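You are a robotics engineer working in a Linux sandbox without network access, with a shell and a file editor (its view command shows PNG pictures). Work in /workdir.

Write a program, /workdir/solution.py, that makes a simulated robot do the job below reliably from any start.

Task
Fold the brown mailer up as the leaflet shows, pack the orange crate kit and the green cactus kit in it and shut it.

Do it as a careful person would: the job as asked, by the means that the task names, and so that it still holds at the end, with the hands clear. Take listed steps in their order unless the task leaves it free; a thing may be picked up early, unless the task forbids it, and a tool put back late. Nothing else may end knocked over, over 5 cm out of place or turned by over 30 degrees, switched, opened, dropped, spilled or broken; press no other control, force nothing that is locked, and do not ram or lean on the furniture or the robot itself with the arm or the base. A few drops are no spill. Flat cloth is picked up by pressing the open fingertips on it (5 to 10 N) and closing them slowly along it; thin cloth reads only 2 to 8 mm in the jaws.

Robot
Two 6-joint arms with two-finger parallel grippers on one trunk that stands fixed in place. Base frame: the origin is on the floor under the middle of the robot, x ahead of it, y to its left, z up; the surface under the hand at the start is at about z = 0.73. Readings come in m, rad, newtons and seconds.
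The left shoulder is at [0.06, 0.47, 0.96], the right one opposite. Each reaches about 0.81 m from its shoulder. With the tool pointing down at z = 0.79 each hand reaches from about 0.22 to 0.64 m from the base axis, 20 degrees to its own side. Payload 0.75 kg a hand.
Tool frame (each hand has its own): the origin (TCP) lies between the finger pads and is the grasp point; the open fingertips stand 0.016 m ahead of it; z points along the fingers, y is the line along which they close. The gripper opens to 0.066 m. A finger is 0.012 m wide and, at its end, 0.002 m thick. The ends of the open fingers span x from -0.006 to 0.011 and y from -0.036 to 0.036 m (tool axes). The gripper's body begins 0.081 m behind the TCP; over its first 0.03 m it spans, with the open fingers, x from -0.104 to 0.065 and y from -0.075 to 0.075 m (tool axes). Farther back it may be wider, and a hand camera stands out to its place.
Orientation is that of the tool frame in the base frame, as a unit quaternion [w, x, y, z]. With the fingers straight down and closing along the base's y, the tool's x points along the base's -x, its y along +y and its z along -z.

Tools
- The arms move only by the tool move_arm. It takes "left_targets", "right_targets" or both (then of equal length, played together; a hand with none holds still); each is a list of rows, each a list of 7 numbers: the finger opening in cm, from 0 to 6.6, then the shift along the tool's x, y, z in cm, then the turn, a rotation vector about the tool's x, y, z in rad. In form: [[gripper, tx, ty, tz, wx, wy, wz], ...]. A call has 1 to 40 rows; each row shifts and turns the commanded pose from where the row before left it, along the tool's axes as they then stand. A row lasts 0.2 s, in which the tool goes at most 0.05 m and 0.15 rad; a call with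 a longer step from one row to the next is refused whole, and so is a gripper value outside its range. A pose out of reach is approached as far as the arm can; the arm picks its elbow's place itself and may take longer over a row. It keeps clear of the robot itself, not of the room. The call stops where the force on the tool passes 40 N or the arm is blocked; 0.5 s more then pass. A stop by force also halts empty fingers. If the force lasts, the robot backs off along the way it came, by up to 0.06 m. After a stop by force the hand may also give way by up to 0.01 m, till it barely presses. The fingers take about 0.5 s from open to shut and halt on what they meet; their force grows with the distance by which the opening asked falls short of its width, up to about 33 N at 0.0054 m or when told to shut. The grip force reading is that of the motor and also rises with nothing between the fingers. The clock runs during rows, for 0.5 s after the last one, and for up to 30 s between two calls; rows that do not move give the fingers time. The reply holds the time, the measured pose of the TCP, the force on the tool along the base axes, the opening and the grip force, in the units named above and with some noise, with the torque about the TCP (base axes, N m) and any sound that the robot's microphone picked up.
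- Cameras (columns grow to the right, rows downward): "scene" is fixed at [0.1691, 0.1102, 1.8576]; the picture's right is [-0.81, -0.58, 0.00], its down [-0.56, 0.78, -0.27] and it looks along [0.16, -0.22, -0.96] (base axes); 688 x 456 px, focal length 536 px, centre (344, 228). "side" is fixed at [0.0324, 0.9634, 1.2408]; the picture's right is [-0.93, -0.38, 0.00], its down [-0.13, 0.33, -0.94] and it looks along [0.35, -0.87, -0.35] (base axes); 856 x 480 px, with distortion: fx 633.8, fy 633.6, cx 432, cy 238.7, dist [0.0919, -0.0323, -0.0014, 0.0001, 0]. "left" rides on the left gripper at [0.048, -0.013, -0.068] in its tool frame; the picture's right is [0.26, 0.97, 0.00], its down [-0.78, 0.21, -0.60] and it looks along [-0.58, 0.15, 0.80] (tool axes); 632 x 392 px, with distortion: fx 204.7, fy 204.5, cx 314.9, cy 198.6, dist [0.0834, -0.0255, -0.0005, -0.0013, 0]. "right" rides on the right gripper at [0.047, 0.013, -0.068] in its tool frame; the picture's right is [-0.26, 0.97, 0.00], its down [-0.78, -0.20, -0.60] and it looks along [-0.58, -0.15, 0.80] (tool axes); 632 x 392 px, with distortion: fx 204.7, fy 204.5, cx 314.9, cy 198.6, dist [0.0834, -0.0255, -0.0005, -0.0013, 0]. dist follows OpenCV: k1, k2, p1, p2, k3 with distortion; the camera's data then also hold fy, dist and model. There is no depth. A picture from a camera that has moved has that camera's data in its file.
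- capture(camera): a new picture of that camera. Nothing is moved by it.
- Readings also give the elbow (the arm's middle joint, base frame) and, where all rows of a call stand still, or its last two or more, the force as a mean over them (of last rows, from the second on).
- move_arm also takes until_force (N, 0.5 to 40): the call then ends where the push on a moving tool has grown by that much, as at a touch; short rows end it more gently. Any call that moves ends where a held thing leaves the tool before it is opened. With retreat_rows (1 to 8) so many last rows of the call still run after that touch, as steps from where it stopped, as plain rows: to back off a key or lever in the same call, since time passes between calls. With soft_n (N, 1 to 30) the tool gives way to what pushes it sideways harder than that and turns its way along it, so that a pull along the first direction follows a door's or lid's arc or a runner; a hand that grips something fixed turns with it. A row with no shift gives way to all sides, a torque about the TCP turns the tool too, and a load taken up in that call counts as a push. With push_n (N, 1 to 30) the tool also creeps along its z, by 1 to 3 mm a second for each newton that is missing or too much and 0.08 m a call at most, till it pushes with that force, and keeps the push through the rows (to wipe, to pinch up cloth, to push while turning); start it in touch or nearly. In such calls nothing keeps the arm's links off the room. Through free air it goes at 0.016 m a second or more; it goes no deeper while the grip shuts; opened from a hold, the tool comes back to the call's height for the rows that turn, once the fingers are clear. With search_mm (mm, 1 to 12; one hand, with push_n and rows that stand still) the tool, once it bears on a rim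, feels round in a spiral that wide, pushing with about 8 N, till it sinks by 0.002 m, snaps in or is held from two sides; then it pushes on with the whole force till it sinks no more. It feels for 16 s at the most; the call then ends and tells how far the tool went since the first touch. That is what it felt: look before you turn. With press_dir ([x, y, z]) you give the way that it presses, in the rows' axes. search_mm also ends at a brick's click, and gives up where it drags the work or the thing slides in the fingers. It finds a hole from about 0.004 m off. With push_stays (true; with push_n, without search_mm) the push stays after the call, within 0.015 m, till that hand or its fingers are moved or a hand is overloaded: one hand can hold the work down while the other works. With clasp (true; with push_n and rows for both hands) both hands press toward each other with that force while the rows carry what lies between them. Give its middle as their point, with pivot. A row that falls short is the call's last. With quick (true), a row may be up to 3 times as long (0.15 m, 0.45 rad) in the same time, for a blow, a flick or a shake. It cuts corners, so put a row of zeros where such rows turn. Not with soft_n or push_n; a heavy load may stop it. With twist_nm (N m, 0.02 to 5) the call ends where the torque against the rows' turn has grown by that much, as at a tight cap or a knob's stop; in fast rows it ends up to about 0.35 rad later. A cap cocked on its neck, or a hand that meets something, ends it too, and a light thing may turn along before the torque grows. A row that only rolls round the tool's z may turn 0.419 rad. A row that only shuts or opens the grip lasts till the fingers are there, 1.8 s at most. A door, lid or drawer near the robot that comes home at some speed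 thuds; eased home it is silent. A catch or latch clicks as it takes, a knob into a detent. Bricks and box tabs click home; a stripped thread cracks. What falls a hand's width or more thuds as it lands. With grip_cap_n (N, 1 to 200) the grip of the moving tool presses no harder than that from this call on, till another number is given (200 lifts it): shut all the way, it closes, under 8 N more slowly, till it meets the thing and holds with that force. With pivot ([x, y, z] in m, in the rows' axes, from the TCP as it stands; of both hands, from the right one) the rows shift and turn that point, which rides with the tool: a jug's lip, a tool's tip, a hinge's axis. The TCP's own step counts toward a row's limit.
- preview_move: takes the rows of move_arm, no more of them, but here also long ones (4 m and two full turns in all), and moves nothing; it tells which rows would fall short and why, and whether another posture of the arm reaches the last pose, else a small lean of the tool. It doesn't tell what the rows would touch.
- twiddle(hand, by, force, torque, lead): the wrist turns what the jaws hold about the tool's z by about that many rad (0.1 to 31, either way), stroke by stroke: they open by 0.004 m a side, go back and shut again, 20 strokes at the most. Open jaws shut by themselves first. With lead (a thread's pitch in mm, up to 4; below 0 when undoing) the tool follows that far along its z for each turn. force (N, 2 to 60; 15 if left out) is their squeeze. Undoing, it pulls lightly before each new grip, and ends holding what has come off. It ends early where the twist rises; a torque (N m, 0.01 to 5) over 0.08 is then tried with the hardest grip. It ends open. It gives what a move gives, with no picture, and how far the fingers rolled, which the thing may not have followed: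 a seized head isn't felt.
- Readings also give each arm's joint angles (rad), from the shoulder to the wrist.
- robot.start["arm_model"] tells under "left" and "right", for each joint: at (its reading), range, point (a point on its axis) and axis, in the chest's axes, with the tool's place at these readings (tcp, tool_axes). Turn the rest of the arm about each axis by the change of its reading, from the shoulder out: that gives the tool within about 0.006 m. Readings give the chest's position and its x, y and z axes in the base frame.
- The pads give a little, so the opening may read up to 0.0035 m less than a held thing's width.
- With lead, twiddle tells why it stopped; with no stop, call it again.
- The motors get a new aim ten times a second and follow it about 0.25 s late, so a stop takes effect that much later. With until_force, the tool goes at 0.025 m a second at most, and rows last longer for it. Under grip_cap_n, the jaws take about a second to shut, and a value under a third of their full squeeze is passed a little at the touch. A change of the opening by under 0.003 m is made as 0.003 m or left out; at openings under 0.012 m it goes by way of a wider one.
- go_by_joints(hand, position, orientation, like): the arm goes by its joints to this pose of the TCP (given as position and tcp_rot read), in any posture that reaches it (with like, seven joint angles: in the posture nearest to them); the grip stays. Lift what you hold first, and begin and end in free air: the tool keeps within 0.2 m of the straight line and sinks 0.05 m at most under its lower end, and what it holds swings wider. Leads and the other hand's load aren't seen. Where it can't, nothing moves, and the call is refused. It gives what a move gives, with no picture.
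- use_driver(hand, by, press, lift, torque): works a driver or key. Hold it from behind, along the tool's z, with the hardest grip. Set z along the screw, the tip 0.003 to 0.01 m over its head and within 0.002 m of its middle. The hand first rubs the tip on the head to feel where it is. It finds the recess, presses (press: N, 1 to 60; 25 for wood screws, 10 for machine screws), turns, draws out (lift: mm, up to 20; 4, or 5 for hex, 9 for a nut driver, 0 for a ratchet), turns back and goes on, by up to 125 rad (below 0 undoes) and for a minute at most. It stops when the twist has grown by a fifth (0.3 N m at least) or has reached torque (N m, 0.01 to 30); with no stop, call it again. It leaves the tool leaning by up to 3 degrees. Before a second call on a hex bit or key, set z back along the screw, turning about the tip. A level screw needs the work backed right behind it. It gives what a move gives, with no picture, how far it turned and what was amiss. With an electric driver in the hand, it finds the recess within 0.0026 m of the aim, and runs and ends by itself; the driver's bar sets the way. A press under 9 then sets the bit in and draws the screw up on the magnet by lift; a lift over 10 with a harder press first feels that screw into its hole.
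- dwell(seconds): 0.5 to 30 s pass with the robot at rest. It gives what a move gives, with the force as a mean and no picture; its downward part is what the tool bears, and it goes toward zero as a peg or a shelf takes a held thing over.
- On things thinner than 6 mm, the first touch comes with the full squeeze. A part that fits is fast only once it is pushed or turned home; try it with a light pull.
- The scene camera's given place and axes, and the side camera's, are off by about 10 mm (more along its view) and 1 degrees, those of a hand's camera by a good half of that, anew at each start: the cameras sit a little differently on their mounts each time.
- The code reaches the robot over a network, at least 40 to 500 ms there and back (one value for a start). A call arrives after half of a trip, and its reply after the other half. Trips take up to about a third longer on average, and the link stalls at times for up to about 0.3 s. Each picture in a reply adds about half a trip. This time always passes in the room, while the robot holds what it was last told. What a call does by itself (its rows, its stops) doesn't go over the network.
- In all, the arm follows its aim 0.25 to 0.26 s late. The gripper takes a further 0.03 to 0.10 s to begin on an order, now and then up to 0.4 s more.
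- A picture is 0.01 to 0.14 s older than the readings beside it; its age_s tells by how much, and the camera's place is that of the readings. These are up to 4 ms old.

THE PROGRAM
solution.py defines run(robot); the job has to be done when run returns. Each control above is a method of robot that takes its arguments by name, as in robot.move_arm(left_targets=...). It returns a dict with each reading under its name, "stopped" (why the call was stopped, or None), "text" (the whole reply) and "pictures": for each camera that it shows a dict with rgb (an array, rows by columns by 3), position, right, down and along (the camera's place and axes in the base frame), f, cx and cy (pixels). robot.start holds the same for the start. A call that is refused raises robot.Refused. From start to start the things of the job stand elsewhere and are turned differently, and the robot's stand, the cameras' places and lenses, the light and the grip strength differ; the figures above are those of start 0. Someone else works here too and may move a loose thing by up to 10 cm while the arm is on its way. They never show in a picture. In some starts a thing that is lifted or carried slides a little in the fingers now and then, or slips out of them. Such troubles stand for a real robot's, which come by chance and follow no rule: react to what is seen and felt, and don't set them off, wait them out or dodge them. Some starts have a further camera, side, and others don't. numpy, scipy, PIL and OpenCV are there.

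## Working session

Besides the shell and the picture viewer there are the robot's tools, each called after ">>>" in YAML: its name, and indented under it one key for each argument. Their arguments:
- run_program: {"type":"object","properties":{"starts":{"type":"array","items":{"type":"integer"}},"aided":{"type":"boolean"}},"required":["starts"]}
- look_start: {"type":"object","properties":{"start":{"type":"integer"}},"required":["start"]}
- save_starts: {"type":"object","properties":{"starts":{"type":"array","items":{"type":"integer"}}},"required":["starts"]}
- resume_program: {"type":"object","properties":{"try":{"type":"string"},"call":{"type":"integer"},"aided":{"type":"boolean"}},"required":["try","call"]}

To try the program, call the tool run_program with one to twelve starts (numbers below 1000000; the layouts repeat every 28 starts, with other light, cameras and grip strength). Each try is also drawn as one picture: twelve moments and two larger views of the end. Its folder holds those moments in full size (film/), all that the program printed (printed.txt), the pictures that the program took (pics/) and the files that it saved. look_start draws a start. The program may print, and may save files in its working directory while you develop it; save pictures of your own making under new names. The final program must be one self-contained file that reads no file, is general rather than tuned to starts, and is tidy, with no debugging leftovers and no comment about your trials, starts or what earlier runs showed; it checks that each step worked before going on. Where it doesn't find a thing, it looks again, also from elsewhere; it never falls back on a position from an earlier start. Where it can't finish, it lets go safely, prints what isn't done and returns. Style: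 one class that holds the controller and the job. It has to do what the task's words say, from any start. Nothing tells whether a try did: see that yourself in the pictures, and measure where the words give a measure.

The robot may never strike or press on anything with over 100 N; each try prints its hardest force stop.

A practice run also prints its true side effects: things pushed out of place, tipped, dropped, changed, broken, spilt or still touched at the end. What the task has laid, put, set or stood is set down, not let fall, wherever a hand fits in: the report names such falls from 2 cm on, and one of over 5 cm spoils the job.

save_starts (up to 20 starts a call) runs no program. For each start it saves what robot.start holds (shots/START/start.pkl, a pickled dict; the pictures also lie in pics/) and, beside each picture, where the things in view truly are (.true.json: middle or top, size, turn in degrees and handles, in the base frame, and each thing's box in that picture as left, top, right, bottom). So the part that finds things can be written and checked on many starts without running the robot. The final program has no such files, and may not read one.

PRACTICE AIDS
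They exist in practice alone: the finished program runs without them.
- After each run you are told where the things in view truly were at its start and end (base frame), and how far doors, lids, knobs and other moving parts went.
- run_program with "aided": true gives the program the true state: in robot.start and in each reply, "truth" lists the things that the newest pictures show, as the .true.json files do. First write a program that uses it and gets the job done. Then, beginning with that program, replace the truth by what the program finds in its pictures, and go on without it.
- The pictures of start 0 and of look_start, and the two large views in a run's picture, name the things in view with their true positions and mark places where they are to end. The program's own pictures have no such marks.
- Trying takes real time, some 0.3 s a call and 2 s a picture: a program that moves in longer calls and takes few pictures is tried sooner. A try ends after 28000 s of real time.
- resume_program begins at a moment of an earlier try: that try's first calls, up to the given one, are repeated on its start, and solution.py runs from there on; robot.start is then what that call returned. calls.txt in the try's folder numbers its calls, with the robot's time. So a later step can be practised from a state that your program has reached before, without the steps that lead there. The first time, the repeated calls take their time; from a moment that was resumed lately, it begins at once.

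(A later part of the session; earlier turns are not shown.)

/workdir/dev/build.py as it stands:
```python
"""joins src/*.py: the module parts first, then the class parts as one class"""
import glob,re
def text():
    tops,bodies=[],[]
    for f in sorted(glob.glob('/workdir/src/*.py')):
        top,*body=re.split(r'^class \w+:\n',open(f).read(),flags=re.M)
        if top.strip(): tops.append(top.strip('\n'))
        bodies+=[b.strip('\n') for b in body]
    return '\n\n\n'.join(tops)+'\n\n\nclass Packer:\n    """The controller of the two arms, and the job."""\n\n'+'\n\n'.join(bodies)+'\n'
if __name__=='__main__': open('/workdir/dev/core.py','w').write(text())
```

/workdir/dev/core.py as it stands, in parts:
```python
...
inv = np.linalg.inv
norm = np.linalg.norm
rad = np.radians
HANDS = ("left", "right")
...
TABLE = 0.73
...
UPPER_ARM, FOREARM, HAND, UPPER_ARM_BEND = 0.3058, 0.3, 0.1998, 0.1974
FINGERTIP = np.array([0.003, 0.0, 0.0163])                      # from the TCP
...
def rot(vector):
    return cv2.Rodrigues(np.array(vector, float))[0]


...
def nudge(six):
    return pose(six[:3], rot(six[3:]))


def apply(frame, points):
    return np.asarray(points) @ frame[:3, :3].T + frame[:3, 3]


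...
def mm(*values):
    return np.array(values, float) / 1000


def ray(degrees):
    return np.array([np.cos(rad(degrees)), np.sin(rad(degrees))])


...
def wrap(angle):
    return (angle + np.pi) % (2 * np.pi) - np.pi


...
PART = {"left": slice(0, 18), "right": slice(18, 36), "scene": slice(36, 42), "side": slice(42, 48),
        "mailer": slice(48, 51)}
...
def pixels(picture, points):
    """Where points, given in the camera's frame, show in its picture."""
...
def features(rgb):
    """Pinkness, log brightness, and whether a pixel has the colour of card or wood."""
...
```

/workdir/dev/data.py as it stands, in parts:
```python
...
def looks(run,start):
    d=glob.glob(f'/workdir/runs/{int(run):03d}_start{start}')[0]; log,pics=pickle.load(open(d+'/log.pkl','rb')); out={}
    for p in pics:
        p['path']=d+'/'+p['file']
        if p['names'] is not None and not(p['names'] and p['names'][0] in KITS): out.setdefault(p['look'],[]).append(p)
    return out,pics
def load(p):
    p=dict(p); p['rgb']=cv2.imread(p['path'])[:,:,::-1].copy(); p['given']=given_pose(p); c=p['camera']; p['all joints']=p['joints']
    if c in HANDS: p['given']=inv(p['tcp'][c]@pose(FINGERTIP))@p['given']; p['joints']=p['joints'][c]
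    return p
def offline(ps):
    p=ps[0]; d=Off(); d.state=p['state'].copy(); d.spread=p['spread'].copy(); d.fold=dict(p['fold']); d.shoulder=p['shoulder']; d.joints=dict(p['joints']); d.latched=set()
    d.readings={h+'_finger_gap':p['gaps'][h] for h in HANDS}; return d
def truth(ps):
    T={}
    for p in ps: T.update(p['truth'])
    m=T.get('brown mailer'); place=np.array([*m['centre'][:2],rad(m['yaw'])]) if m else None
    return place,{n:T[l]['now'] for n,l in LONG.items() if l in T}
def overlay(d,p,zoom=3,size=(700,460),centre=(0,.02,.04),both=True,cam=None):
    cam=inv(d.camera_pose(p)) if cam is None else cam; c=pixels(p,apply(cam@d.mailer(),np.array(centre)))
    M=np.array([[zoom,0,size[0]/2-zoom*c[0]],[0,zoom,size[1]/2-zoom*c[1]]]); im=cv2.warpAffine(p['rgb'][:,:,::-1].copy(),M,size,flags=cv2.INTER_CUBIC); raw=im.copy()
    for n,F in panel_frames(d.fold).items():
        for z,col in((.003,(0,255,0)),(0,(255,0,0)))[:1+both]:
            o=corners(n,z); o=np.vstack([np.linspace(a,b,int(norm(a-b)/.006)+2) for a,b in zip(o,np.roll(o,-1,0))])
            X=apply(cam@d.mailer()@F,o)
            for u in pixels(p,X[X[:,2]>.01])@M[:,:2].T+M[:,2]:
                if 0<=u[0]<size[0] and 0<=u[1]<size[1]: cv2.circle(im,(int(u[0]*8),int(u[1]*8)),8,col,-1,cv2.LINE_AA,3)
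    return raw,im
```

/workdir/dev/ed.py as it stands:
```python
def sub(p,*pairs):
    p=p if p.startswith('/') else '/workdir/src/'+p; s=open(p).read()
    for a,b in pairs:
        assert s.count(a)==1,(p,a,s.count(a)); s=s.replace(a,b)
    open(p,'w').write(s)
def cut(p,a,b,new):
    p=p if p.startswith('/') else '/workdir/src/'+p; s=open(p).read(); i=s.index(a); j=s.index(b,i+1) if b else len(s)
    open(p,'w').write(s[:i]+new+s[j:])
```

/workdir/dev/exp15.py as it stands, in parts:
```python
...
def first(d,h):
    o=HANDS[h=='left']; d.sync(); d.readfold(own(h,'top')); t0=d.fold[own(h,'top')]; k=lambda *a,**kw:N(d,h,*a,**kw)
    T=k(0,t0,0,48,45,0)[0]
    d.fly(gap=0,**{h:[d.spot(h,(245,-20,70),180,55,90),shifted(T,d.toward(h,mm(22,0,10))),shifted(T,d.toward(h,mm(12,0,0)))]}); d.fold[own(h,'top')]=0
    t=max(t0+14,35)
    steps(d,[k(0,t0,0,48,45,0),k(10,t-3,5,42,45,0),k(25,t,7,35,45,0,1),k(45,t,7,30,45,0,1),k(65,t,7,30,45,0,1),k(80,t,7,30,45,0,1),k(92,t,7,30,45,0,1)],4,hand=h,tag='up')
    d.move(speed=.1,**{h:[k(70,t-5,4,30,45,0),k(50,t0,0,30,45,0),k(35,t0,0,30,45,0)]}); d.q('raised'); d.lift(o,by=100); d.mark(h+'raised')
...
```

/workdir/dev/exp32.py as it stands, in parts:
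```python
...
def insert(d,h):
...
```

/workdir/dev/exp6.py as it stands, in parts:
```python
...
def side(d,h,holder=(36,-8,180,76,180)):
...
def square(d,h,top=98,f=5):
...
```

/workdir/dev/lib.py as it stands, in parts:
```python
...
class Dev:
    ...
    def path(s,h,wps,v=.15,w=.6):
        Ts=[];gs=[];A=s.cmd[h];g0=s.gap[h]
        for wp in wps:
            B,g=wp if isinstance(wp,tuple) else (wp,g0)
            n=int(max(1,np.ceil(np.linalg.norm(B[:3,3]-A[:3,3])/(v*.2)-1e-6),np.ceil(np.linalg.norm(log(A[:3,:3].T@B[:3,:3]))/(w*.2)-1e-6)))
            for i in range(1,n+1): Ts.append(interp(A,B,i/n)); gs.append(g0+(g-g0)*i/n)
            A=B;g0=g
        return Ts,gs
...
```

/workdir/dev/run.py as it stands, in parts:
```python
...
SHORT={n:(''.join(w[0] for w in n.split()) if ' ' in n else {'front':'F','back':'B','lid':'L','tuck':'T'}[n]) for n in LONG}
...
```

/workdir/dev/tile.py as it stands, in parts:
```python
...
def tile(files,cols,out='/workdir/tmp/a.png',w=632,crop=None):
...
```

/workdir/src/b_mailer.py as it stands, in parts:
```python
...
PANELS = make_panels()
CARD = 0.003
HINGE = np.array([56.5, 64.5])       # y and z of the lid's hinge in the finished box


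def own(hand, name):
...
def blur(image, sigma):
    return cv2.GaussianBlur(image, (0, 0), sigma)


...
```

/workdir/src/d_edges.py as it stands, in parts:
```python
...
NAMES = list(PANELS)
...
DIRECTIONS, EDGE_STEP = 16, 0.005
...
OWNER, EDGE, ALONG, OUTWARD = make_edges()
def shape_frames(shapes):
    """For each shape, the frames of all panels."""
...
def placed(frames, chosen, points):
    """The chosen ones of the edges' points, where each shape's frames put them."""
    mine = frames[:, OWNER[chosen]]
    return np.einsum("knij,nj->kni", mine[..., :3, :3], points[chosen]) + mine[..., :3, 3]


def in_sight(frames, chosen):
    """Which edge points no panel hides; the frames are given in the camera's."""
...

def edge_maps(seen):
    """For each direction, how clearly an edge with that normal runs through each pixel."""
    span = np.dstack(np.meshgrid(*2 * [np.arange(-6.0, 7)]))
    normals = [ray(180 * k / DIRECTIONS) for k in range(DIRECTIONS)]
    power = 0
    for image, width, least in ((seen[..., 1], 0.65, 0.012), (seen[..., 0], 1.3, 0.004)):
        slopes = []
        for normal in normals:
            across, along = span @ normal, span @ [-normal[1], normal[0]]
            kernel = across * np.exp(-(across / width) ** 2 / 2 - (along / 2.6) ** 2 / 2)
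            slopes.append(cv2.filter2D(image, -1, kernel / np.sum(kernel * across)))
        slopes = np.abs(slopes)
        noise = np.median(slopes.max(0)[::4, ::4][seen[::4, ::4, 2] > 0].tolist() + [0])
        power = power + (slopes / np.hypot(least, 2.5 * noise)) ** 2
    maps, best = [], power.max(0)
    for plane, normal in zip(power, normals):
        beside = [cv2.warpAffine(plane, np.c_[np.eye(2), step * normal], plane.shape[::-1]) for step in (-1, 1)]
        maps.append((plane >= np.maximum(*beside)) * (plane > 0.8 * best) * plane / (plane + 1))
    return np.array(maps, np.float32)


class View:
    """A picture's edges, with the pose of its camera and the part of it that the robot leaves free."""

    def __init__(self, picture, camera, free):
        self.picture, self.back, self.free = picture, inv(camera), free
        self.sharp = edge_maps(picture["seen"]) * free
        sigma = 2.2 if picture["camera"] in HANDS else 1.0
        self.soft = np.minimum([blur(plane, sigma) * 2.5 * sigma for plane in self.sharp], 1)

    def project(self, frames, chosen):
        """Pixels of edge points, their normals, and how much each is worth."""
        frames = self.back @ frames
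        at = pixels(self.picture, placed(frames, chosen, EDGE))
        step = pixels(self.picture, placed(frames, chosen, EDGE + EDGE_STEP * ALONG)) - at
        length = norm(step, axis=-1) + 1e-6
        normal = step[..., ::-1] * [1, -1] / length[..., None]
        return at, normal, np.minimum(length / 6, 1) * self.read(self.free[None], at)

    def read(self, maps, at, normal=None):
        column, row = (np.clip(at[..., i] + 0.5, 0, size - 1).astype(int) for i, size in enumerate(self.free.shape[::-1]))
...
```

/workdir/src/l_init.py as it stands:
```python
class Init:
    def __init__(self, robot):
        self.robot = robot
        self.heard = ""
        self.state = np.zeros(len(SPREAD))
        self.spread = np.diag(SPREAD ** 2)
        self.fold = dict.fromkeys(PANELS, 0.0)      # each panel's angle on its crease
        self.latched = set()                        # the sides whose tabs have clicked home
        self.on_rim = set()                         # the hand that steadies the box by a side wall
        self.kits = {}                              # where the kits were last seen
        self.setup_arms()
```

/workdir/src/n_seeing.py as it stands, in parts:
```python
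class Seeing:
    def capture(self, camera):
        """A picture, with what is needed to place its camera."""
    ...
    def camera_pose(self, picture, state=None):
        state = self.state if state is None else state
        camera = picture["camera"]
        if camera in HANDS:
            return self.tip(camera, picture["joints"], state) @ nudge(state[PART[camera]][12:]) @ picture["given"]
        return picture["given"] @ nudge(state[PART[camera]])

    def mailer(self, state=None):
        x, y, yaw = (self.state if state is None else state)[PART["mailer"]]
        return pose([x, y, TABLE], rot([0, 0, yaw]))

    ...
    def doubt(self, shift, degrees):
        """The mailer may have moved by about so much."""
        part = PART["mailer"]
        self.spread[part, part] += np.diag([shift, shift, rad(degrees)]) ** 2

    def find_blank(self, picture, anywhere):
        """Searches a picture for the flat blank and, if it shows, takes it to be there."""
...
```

View /workdir/tmp/a.png

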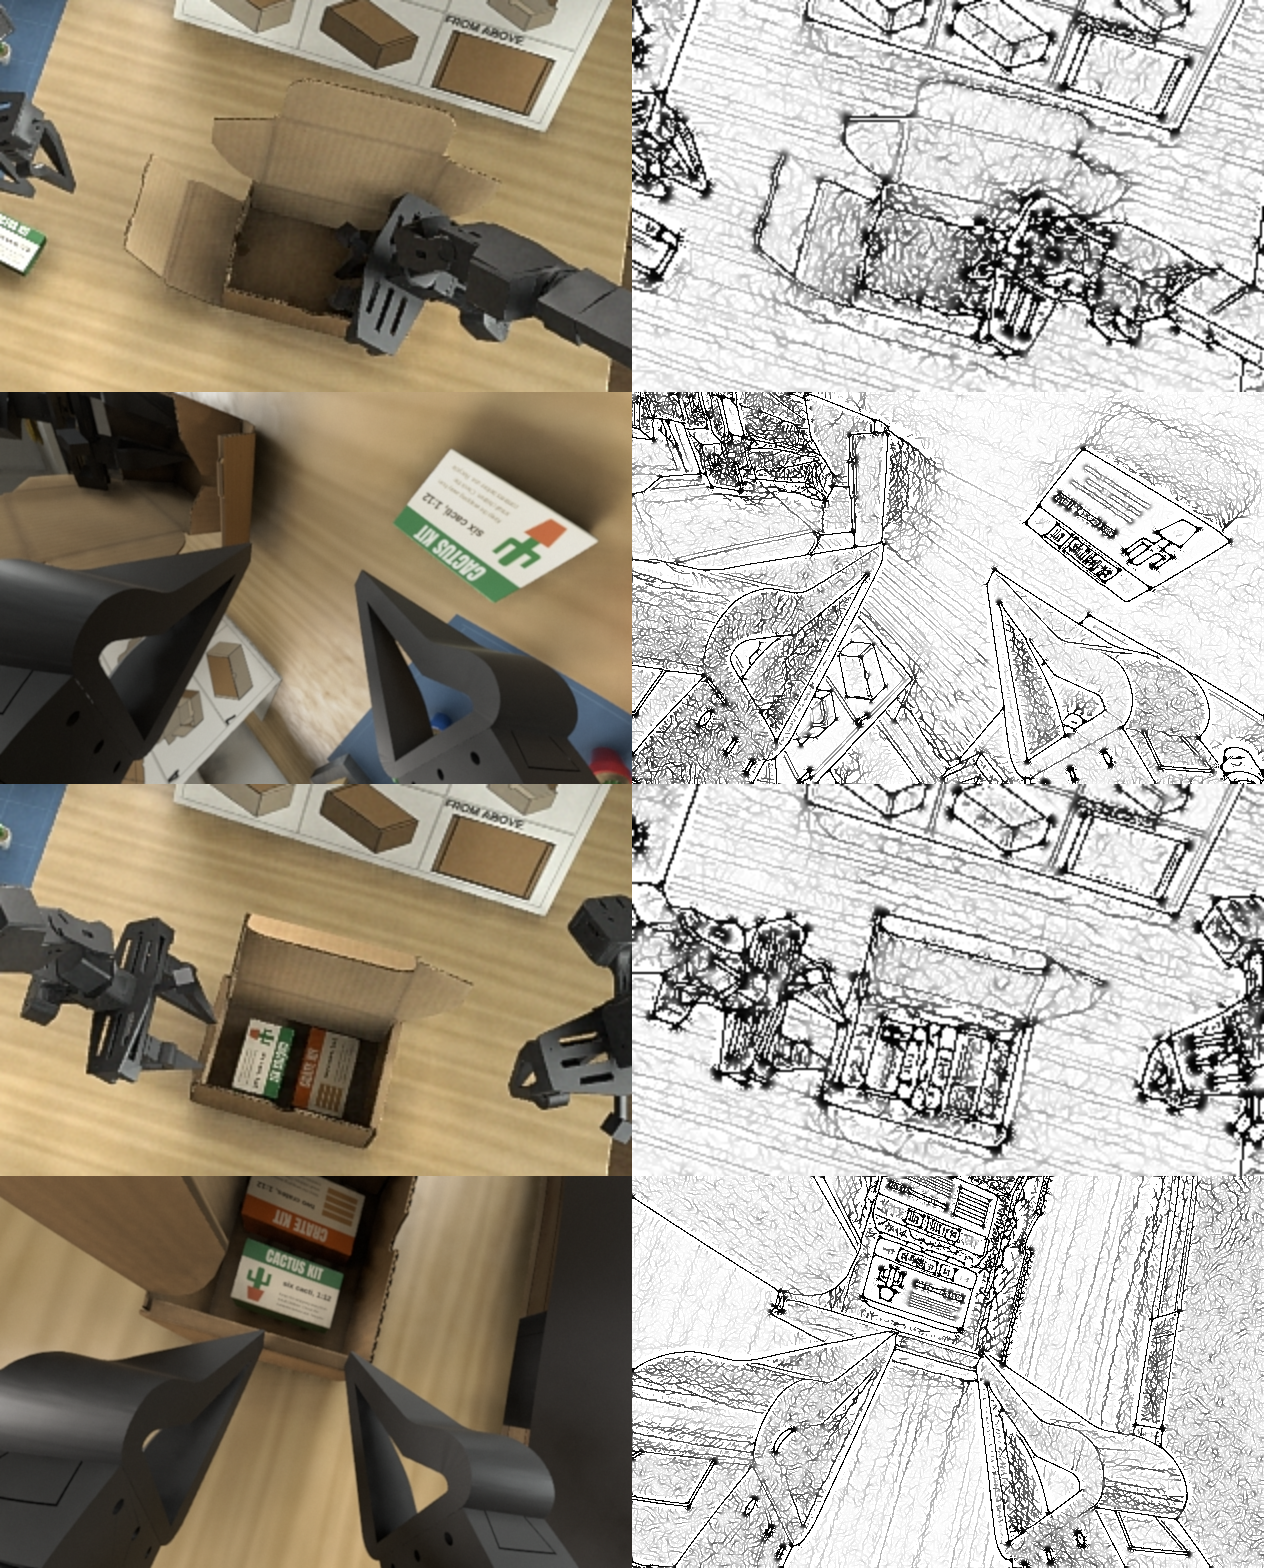

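```bash
cd /workdir && python3 - <<'E'
import sys; sys.path.insert(0,'dev')
from ed import *
cut('d_edges.py','def edge_maps(seen):',None,'''def edge_maps(seen):
    """For each direction, how clearly an edge with that normal runs through each pixel."""
    span = np.dstack(np.meshgrid(*2 * [np.arange(-5.0, 6)]))
    normals = [ray(180 * k / DIRECTIONS) for k in range(DIRECTIONS)]
    power = 0
    for channel, width, least in ((1, 0.65, 0.014), (0, 1.3, 0.004)):
        slopes, image = [], seen[..., channel].copy()
        for normal in normals:
            across, along = span @ normal, span @ [-normal[1], normal[0]]
            kernel = across * np.exp(-(across / width) ** 2 / 2 - (along / 2.6) ** 2 / 2)
            slopes.append(cv2.filter2D(image, -1, kernel / np.sum(kernel * across)) ** 2)
        grain = np.median(np.max(slopes, 0)[::4, ::4][seen[::4, ::4, 2] > 0].tolist() + [0])
        clutter = [blur(slopes[k - DIRECTIONS // 2], 3) for k in range(DIRECTIONS)]
        power = power + np.array(slopes) / np.float32(least ** 2 + 6 * grain + CLUTTER * np.array(clutter))
    maps, best = [], power.max(0)
    for plane, normal in zip(power, normals):
        beside = [cv2.warpAffine(plane, np.c_[np.eye(2), step * normal], plane.shape[::-1]) for step in (-1, 1)]
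        maps.append((plane >= np.maximum(*beside)) * (plane > 0.7 * best) * plane / (plane + 1))
    return np.array(maps, np.float32)


CLUTTER = 3


def look_up(maps, at, normal=None):
    """Values at pixels; of a stack of edge maps, from the one for this normal."""
    column, row = (np.clip(at[..., i] + 0.5, 0, maps.shape[-1 - i] - 1).astype(int) for i in (0, 1))
    if normal is None:
        return maps[row, column]
    direction = np.round(np.arctan2(normal[..., 1], normal[..., 0]) / np.pi * DIRECTIONS).astype(int)
    return maps[direction % DIRECTIONS, row, column]


def project(view, frames, chosen):
    """Pixels of edge points, the edges' normals there, and how much each point is worth."""
    frames = view["back"] @ frames
    at = pixels(view, placed(frames, chosen, EDGE))
    step = pixels(view, placed(frames, chosen, EDGE + EDGE_STEP * ALONG)) - at
    length = norm(step, axis=-1) + 1e-6
    return at, step[..., ::-1] * [1, -1] / length[..., None], np.minimum(length / 6, 1)


def shown(view, shape):
    """The edge points that should show in a view."""
    frames, every = shape_frames(shape[None]), np.arange(len(EDGE))
    return every[in_sight(view["back"] @ frames, every)[0]]


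def surprise(deviation):
    return 2 * np.log1p(np.square(deviation) / 2)


def search_place(views, shape, trust, shift, swing, steps):
    """The shape at its best place within a shift and a swing, each tried in so many steps to either side."""
    span = np.linspace(-1, 1, 2 * steps + 1)
    shifts = np.dstack(np.meshgrid(span, span, 0)).reshape(-1, 3)
    every = [shown(view, shape) for view in views]
    every = [chosen[trust[OWNER[chosen]] > 0][::1 + 2 * (steps > 12)] for chosen in every]
    best = (-np.inf, shape)
    for share in np.linspace(-1, 1, 2 * min(steps, 12) + 1):
        turned = shape + np.eye(len(shape))[2] * share * swing
        frames, score = shape_frames(turned[None]), -surprise(3 * np.hypot(norm(shifts, axis=1), share))
        for view, chosen in zip(views, every):
            _, normal, worth = project(view, frames, chosen)
            points = placed(view["back"] @ frames, chosen, EDGE) + shift * shifts[:, None] @ view["back"][:3, :3].T
            score = score + look_up(view["soft"], pixels(view, points), normal) @ (worth[0] * trust[OWNER[chosen]])
        if score.max() > best[0]:
            best = score.max(), turned + np.r_[shift * shifts[score.argmax(), :2], np.zeros(len(shape) - 2)]
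    return best[1]


def search_angle(views, shape, number, angles, cost, trust):
    """The shape with one crease at the best of these angles; `trust` weighs the panels' edges."""
    shapes = np.tile(shape, (len(angles), 1))
    shapes[:, 2 + number] = angles
    frames, chosen = shape_frames(shapes), np.flatnonzero(trust[OWNER] > 0)
    score = -cost - 1e3 * (placed(frames, chosen, EDGE)[..., 2].min(1) < TABLE - 0.004)
    for view in views:
        at, normal, worth = project(view, frames, chosen)
        worth = worth * in_sight(view["back"] @ frames, chosen) * trust[OWNER[chosen]]
        score = score + np.sum(look_up(view["soft"], at, normal) * worth, 1)
    return shapes[score.argmax()]


def refine(views, shape, expected, spread, widths):
    """Draws a shape onto the edges nearest to its own; each camera may give a little too."""
    count, reach = len(shape), np.arange(-7.0, 8)
    slack = np.concatenate([view["slack"] for view in views])
    nudges = np.zeros(len(slack))
    every = [shown(view, shape) for view in views]
    for width in widths:
        frames = shape_frames(shape + np.vstack([np.zeros(count), 1e-5 * np.eye(count)]))
        offset = np.r_[expected - shape, -nudges]
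        prior = 1 / (np.r_[spread, slack] ** 2 + offset ** 2 / 4)
        information, pull = np.diag(prior), prior * offset
        for i, (view, chosen) in enumerate(zip(views, every)):
            own_part = slice(6 * i, 6 * i + 6)
            backs = [nudge(nudges[own_part] + step) @ view["back"] for step in np.vstack([np.zeros(6), 1e-5 * np.eye(6)])]
            at, normal, worth = project(dict(view, back=backs[0]), frames, chosen)
            moved = pixels(view, placed(np.array(backs)[1:, None] @ frames[0], chosen, EDGE))
            slopes = np.sum((np.vstack([at[1:], moved]) - at[0]) * normal[0], -1).T / 1e-5
            jacobian = np.zeros((len(chosen), len(pull)))
            jacobian[:, :count], jacobian[:, count:][:, own_part] = slopes[:, :count], slopes[:, count:]
            found = look_up(view["sharp"], at[0] + reach[:, None, None] * normal[0], normal[0]).T
            found = found * np.exp(-(reach / (width * view["width"])) ** 2 / 2)
            total = found.sum(1) + 1e-6
            weight = 0.4 * worth[0] * total / (total + 0.4) * look_up(view["free"], at[0])
            information += jacobian.T @ (jacobian * weight[:, None])
            pull += jacobian.T @ (weight * (found @ reach) / total)
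        step = np.linalg.solve(information, pull)
        shape, nudges = shape + step[:count], nudges + step[count:]
    return shape


def support(views, shape):
    """For each panel, how much of its edges should show, and how much better than chance they do."""
    frames, size, found = shape_frames(shape[None]), 0, 0
    for view in views:
        chosen = shown(view, shape)
        at, normal, worth = project(view, frames, chosen)
        size = size + np.bincount(OWNER[chosen], (worth * look_up(view["free"], at))[0], len(NAMES))
        found = found + np.bincount(OWNER[chosen], (worth * look_up(view["soft"], at, normal))[0], len(NAMES))
    return size, found
''')
open('src/n_tracking.py','w').write('''# The gripper as blocks in the fingertips' frame (mm): two corners of each. A finger's y counts from its pad.
FINGER = [((-6, -1, 1), (6, 3, 0)), ((-29, -1, -72), (29, 32, -100))]
BLOCKS = [((-26, -77, -95), (24, 77, -135)), ((-116, -24, -98), (-20, 24, -168)), ((-36, -40, -130), (36, 40, -230))]
CAMERA_BLOCK = ((25, -30, -66), (66, 30, -104))
# How far a crease can turn either way, by the last word of its panel's name.
RANGE = {"front": (0, 130), "back": (0, 110), "lid": (-35, 96), "tuck": (-10, 120), "outer": (0, 96), "top": (0, 95),
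         "inner": (0, 110), "ear": (-60, 120), "wing": (-25, 120)}


def block(corners_, gap=0.0):
    return np.stack(np.meshgrid(*np.linspace(*corners_, 4).T), -1).reshape(-1, 3) / 1000 + [0, gap / 2, 0]


class Tracking:
    def robot_parts(self, hand):
        """Clouds of points whose hulls cover an arm: its fingers first."""
        tip, q = self.tip(hand), self.joints[hand]
        finger = np.vstack([block(part, self.readings[hand + "_finger_gap"]) for part in FINGER])
        parts = [apply(tip, part) for part in (finger, finger * [1, -1, 1], *map(block, BLOCKS + [CAMERA_BLOCK]))]
        elbow = apply(self.shoulder[hand], rot([0, 0, q[0]]) @ rot([0, q[1] + UPPER_ARM_BEND, 0]) @ [0, 0, UPPER_ARM])
        ball = 0.035 * np.array([(np.cos(a) * ray(b)).tolist() + [np.sin(a)] for a in (-1, 0, 1) for b in range(0, 360, 45)])
        return parts + [np.vstack([ball + end for end in (elbow, apply(tip, [0, 0, -HAND - FINGERTIP[2]]))])]

    def view(self, camera):
        """A picture's edges, where the robot leaves it free."""
        view = self.capture(camera)
        back = inv(self.camera_pose(view))
        free = np.zeros(view["rgb"].shape[:2], np.uint8)
        free[4:-4, 4:-4] = 1
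        for hand in HANDS:
            for part in self.robot_parts(hand)[:2 if hand == camera else None]:
                points = apply(back, part)
                at = np.clip(pixels(view, points[points[:, 2] > 0.005]), -5000, 5000).astype(np.int32)
                if len(at) > 2:
                    cv2.fillConvexPoly(free, cv2.convexHull(at), 0)
        free = cv2.erode(free, np.ones((7, 7) if camera in HANDS else (3, 3)))
        width = 2.2 if camera in HANDS else 1.0
        sharp = edge_maps(view["seen"]) * free
        soft = [np.minimum(blur(plane, width) * 2.5 * width, 1) for plane in sharp]
        soft = np.array([(plane - 0.7 * blur(plane, 6) - 0.1) * free for plane in soft])
        slack = mm(1.2, 1.2, 1.2, 4, 4, 4) if camera in HANDS else mm(0.8, 0.8, 0.8, 0.1, 0.1, 0.1)
        return dict(view, back=back, free=free, sharp=sharp, soft=soft, width=width, slack=slack)

    def look(self, *names):
        """Sees where the mailer stands and how its creases are; the named ones may be far from what is expected."""
        views = [self.view(camera) for camera in ("scene", *HANDS)]
        self.track(views, names)

    def track(self, views, names):
        expected = np.r_[self.state[PART["mailer"]], rad([self.fold[name] for name in NAMES[1:]])]
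        slack = np.array([15.0 if name in names else 3.0 for name in NAMES])
        for number, name in enumerate(NAMES):
            if self.latched and (name in ("front", "back") or any(f"{h} {part}" == name for h in self.latched for part in LATCHED)):
                slack[number] = 0.7
        parents = [NAMES.index(PANELS[name][0] or name) for name in NAMES]
        sure = np.array([slack[n] < 4 and slack[parents[n]] < 4 and slack[parents[parents[n]]] < 4 for n in range(len(NAMES))])
        shift, swing = self.unsure
        spread = np.r_[shift, shift, swing, rad(slack[1:])]
        shape = search_place(views, expected, 0.2 + 0.8 * sure, 3 * shift, 3 * swing, min(int(shift / 0.001) + 2, 12))
        for again in (False, True):
            for number in np.flatnonzero(slack > 1)[1:]:
                low, high = RANGE[NAMES[number].split()[-1]]
                angles = np.arange(low, high + 1, 1.5)
                off = (angles - self.fold[NAMES[number]]) / slack[number]
                near = (np.abs(off) < 5) | (slack[number] > 4)
                trust = np.array([n == number or (parents[n] == number) * (1 if again or slack[n] < 4 else 0.2) for n in range(len(NAMES))], float)
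                shape = search_angle(views, shape, number, rad(angles[near]), surprise(off[near]), trust)
            if not again:
                shape = search_place(views, shape, np.ones(len(NAMES)), 0.008, rad(4), 4)
            shape = refine(views, shape, expected, spread, (1.2, 1, 0.8, 0.6) if again else (1.4, 1.2))
        self.state[PART["mailer"]] = shape[:3]
        self.fold.update(zip(NAMES[1:], np.degrees(shape[3:])))
        self.unsure = UNSURE
        return support(views, shape)
''')
sub('b_mailer.py',("CARD = 0.003\n","CARD = 0.003\nLATCHED = {\"outer\": 90, \"top\": 80, \"inner\": 99, \"front ear\": 89.5, \"back ear\": 89.5}     # a finished side\nUNSURE = (0.004, rad(2.5))           # how far the mailer may have crept between two looks\n"))
sub('l_init.py',("        self.fold = dict","        self.unsure = UNSURE\n        self.fold = dict"))
sub('n_seeing.py',("""rad(degrees)]) ** 2
""","""rad(degrees)]) ** 2
        self.unsure = np.maximum(self.unsure, [shift, rad(degrees)])
"""))
E
cat > dev/trk.py <<'E'
"""trk.py run:start[:look,look] ... : the tracker on recorded looks; prints errors above thresholds"""
import sys; sys.path.insert(0,'/workdir/dev')
from data import *
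GAUGE={133:(-.4,-6.1),123:(1.5,-1.3)}
def setup(ps,run,start):
    d=offline(ps); by={p['camera']:p for p in ps}
    def cap(c):
        p=load(by[c]); p['seen']=features(p['rgb']); return p
    d.capture=cap; d.unsure=ps[0].get('unsure',(.015,rad(6)) if 'press_blank' in ps[0]['where'] else UNSURE)
    d.latched=ps[0].get('latched',{h for h in HANDS if d.fold[h+' inner']>90 and d.fold[h+' top']>70})
    return d
def one(a):
    run,start,k,ps=a; d=setup(ps,run,start); f0=dict(d.fold); s0=d.state[-3:].copy(); t=time.process_time()
    place,T=truth(ps); views=[d.view(c) for c in('scene','left','right')]; size,found=d.track(views,ps[0]['names'])
    if place is None: return f'{run}:{k} no truth',None,{}
    g=np.r_[ps[0].get('gauge',np.array(GAUGE.get(start,(0,0)))/1000)[:2],0]
    e=d.state[-3:]-g-place; e0=s0-g-place; e=np.r_[e[:2]*1000,np.degrees(wrap(e[2]))]; e0=np.r_[e0[:2]*1000,np.degrees(wrap(e0[2]))]
    A={n:d.fold[n]-v for n,v in T.items()}
    bad=' '.join(f"{SHORT[n]}{'*' if n in ps[0]['names'] else ''}:{f0[n]:.0f}>{d.fold[n]:.0f}({T[n]:.0f})" for n in T if abs(A[n])>(2.5 if n in('front','back') else 6))
    if len(sys.argv)==2 and sys.argv[1].count(':')==2:
        ims=[]
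        for v in views:
            sc=v['camera']=='scene'; raw,im=overlay(d,v,2.2 if sc else 1,(632,392),both=False)
            if not sc:
                c=pixels(v,apply(v['back']@d.mailer(),np.array((0,.02,.04)))); raw,im=overlay(d,v,1,(632,392),both=False,at=(316,196))
            ims.append(im)
        cv2.imwrite(f'/workdir/tmp/trk{k}.png',np.hstack(ims))
    return f"{run}:{k} {ps[0]['where'].split('>')[-1].split(':')[0][:11]} {e0.round(0).astype(int)}>{e} q{found.sum()/size.sum():.2f}/{size.sum():.0f} {bad}",e,A
if __name__=='__main__':
    import multiprocessing as mp
    jobs=[]
    for a in sys.argv[1:]:
        run,start,*ks=a.split(':'); L,_=looks(run,start)
        if ks and '-' in ks[0]: lo,hi=map(int,ks[0].split('-')); ks=[k for k in L if lo<=k<=hi]
        else: ks=list(map(int,ks[0].split(','))) if ks else list(L)
        jobs+=[(run,int(start),k,L[k]) for k in ks]
    t=time.time(); R=mp.Pool(2).map(one,jobs,1); lim=float(os.environ.get('LIM',0))
    for l,e,A in R:
        if e is None or max(abs(e)*[1,1,2])>=lim or '(' in l: print(l)
    E=np.array([e for _,e,_ in R if e is not None]); print('n',len(E),'median',np.median(E,0),'mad',np.median(abs(E-np.median(E,0)),0),f'{(time.time()-t)*2/len(R):.1f}s each')
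    if len(sys.argv)==2 and sys.argv[1].count(':')==2 and len(jobs)<5: cv2.imwrite('/workdir/tmp/a.png',cv2.resize(np.vstack([cv2.imread(f'/workdir/tmp/trk{j[2]}.png') for j in jobs]),None,fx=.84,fy=.84,interpolation=cv2.INTER_AREA))
E
sed -i 's/both=True,cam=None):/both=True,cam=None,at=None):/; s/c=pixels(p,apply(cam@d.mailer(),np.array(centre)))$/c=pixels(p,apply(cam@d.mailer(),np.array(centre))) if at is None else at/' dev/data.py
python3 dev/build.py && OMP_NUM_THREADS=1 python3 dev/trk.py 83:133:7-24 105:133:25-35 106:133 109:133:43-67
```

```text
83:7 press_blank [ 0  0 -1]>[-0.1 -0.3 -0.8] q0.23/842 
83:8 press_blank [-2  0  3]>[-0.1  0.4  0.1] q0.27/887 
83:9 press_blank [0 0 0]>[ 0.   1.  -0.1] q0.26/774 
83:10 press_blank [-2 -2  2]>[ 0.2  0.4 -0.1] q0.25/801 
83:11 hold [0 0 0]>[ 0.3  1.  -0.2] q0.24/707 
83:12 pry [-1  1  0]>[ 0.3  1.6 -0.2] q0.22/562 
83:13 lift_lid [0 0 0]>[ 0.2  1.4 -0.1] q0.24/610 
83:14 hold [ 0 -1  0]>[-0.4  1.3 -0.1] q0.26/546 
83:15 lift_lid [0 4 0]>[-0.   1.3 -0.3] q0.26/889 
83:16 drag [2 1 0]>[-0.5  1.1 -0.6] q0.29/871 
83:17 lever_front [ 0 -1  0]>[-0.6 -0.1 -0.6] q0.30/886 
83:18 lever_front [-10  -2   1]>[-0.4 -0.1 -0.4] q0.31/998 
83:19 hold [0 0 0]>[ 0.4  0.2 -0.4] q0.26/631 
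83:20 fold_back [-1  1  0]>[-0.8  1.4 -0.3] q0.26/807 
83:21 hold [0 0 0]>[-0.8  1.1 -0.5] q0.28/693 
83:22 fold_front [-12  -2   7]>[-0.3  1.2 -0.5] q0.28/1231 
83:23 hold [0 0 0]>[ 0.2  2.  -0.7] q0.29/809 
83:24 crease [0 0 0]>[ 0.2  0.5 -0.2] q0.28/606 
105:25 hold [0 0 0]>[-0.1  0.5  0. ] q0.30/828 
105:26 crease [0 0 0]>[0.5 0.6 0.1] q0.30/620 
105:27 fold_ear [0 0 0]>[0.1 0.3 0.1] q0.28/546 B*:69>68(71)
105:28 fold_ear [0 0 0]>[ 0.1  0.3 -0. ] q0.27/510 
105:29 fold_ears [0 0 0]>[-0.3  0.8 -0.1] q0.30/1291 
105:30 hold [0 0 0]>[-0.3 -0.5  0. ] q0.26/805 
105:31 fold_ear [0 0 0]>[-0.2  0.3 -0.1] q0.20/539 
105:32 fold_ear [1 0 0]>[-0.   1.1  0. ] q0.27/474 B:52>54(58)
105:33 fold_ears [-2  0  0]>[-0.5  0.6 -0.5] q0.30/1239 
105:34 hold [0 0 0]>[-0.3  0.7 -0.4] q0.28/785 
105:35 drag [-1  3  0]>[-0.   1.7 -0. ] q0.30/699 
106:34 hold [0 0 0]>[-0.2  0.7 -0.5] q0.29/787 
106:35 drag [-1  2  0]>[ 0.2  1.1 -0.1] q0.30/700 
106:36 pry [0 0 0]>[-0.   0.8  0. ] q0.24/457 
106:37 raise_side [-1 -7 -2]>[ 0.2  0.8 -0.5] q0.28/541 
106:38 hold_uprigh [-2 -3  0]>[-0.1  0.9 -0.2] q0.25/684 ri:12>13(6)
106:39 hold_uprigh [0 1 0]>[ 0.3  1.2 -0.3] q0.26/824 
106:40 let_side_go [ 0 -1  0]>[-0.2  0.8 -0.3] q0.25/605 lbe:85>82(90) rt*:45>19(43) ri*:6>41(13)
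106:41 fold_side [-4  4 -1]>[-0.9  0.1 -0.9] q0.29/798 
106:42 fold_side [  2 -10  -1]>[ 0.3  0.4 -0.1] q0.30/861 
106:43 hold [0 0 0]>[ 0.8 -1.1  0.3] q0.27/538 
106:44 pry [4 1 2]>[ 0.9  1.  -0.1] q0.26/437 
106:45 raise_side [ 0 -2 -1]>[ 0.3 -0.3 -1.4] q0.22/447 li*:19>6(0)
109:43 hold [0 0 0]>[ 0.5 -0.4  0.2] q0.27/591 
109:44 pry [2 2 1]>[ 1.   0.7 -0.3] q0.28/429 
109:45 raise_side [-1  7  0]>[ 0.7  0.4 -0.1] q0.26/495 lt*:6>10(3)
109:46 let_side_go [0 0 0]>[ 0.3  0.4 -0. ] q0.27/435 lt*:44>24(41) li*:12>35(16)
109:47 fold_side [ 3 -1  0]>[-0.3  0.7 -0.9] q0.32/651 
109:48 fold_side [-2 -9  0]>[-0.5  0.  -0.1] q0.32/760 
109:51 pack [0 0 0]>[-0.1  1.5 -0.4] q0.34/751 
109:52 pack [-1  1  0]>[-0.7  0.3 -0.1] q0.34/743 
109:55 pack [0 0 0]>[ 0.1  0.9 -0.3] q0.32/742 
109:56 pack [ 1 -4  1]>[-0.8  0.  -0.1] q0.33/756 
109:57 hold_rim [0 0 0]>[-0.1  0.3 -0. ] q0.30/747 
109:58 crease [0 0 0]>[ 0.8  0.6 -0.3] q0.27/760 
109:59 fold_wing [-1 -1  0]>[ 0.6  0.2 -0.3] q0.28/627 
109:60 fold_wing [-1  0  1]>[ 0.5  0.1 -0. ] q0.25/627 
109:61 hold_rim [0 0 0]>[ 0.9  0.6 -0.8] q0.26/736 
109:62 crease [-2  2  0]>[ 1.1  1.7 -0. ] q0.28/733 
109:63 bend_tuck [-3  0 -1]>[-0.5  1.6 -0.5] q0.31/682 
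109:64 crease [0 0 0]>[ 0.8  0.9 -0.3] q0.27/779 
109:65 fold_wing [0 1 0]>[ 1.3  1.7 -0.2] q0.30/700 
109:66 fold_wing [-2  0 -1]>[ 0.4  1.3 -0.6] q0.29/657 
109:67 shut_lid [8 2 3]>[-1.1 -0.2 -0.3] q0.36/753 
n 62 median [ 0.   0.7 -0.2] mad [0.3 0.4 0.2] 1.9s each
```

```bash
cd /workdir && sed -i "s/    for n in ps\[0\]\['names'\]:/    for n in ps[0]['names'] if J else ():/; s/if not d.latched or n in/if n!='floor' and not d.latched or n in/" dev/trk.py; export OMP_NUM_THREADS=1; LIM=2.5 python3 dev/trk.py 83:123; python3 dev/trk.py 105:133:27,32
```

```text
83:9 press_blank [1 3 0]>[-0.1  3.   0.3] q0.27/706 
83:12  [  3 -32 -17]>[ -0.5 -15.1  -6.5] q0.05/1069 F*:-0>27(0) L*:-0>27(0) rt*:-0>11(-0) ri*:0>20(-0)
83:13 press_blank [1 3 0]>[-2.5  1.   0.7] q0.23/593 
83:14 press_blank [-24  -5  28]>[-67.6  -2.9   5.5] q0.03/704 
83:16 press_blank [-47 -17  29]>[-36.  -11.3   9.7] q-0.02/744 
83:18 press_blank [-49 -27  28]>[-6.7  4.   5.2] q0.05/753 
83:22  [ 17  15 -11]>[-1.3  2.   0.7] q0.24/957 lt*:-0>-8(-0) ro*:0>53(0) rt*:-0>80(-0) ri*:-0>101(-0)
83:23 press_blank [1 3 0]>[-1.2  1.5  0.7] q0.22/634 ro:0>8(0)
83:30 drag [3 2 0]>[-0.   2.8  0.2] q0.29/707 
83:33 hold [0 0 0]>[-0.2  1.8 -0. ] q0.27/625 F:23>6(-0)
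83:34 fold_back [-1  1  0]>[-1.5  2.2 -0.1] q0.22/767 B*:74>68(71)
83:37 hold [0 0 0]>[-1.4  2.5  0.6] q0.27/527 F:77>91(1)
83:39 fold_ear [0 0 0]>[-1.4  2.5  0.7] q0.23/488 
83:40 fold_ear [0 0 0]>[ 3.6 -0.4  1.4] q0.15/398 F*:1>-1(1) B:64>62(59)
83:42 hold [0 0 0]>[-0.9  2.5  0.8] q0.29/617 
83:44  [-1  0  0]>[-1.5  2.1  0.8] q0.31/967 lt*:-0>-7(-0)
n 38 median [-1.2  1.3  0.7] mad [0.6 0.8 0.3] 2.8s each
105:27 fold_ear [0 0 0]>[0.1 0.3 0.1] q0.28/546 B*:69>68(71)
105:32 fold_ear [1 0 0]>[-0.   1.1  0. ] q0.27/474 B:52>54(58)
n 2 median [0.  0.7 0.1] mad [0.  0.4 0. ] 2.0s each
```

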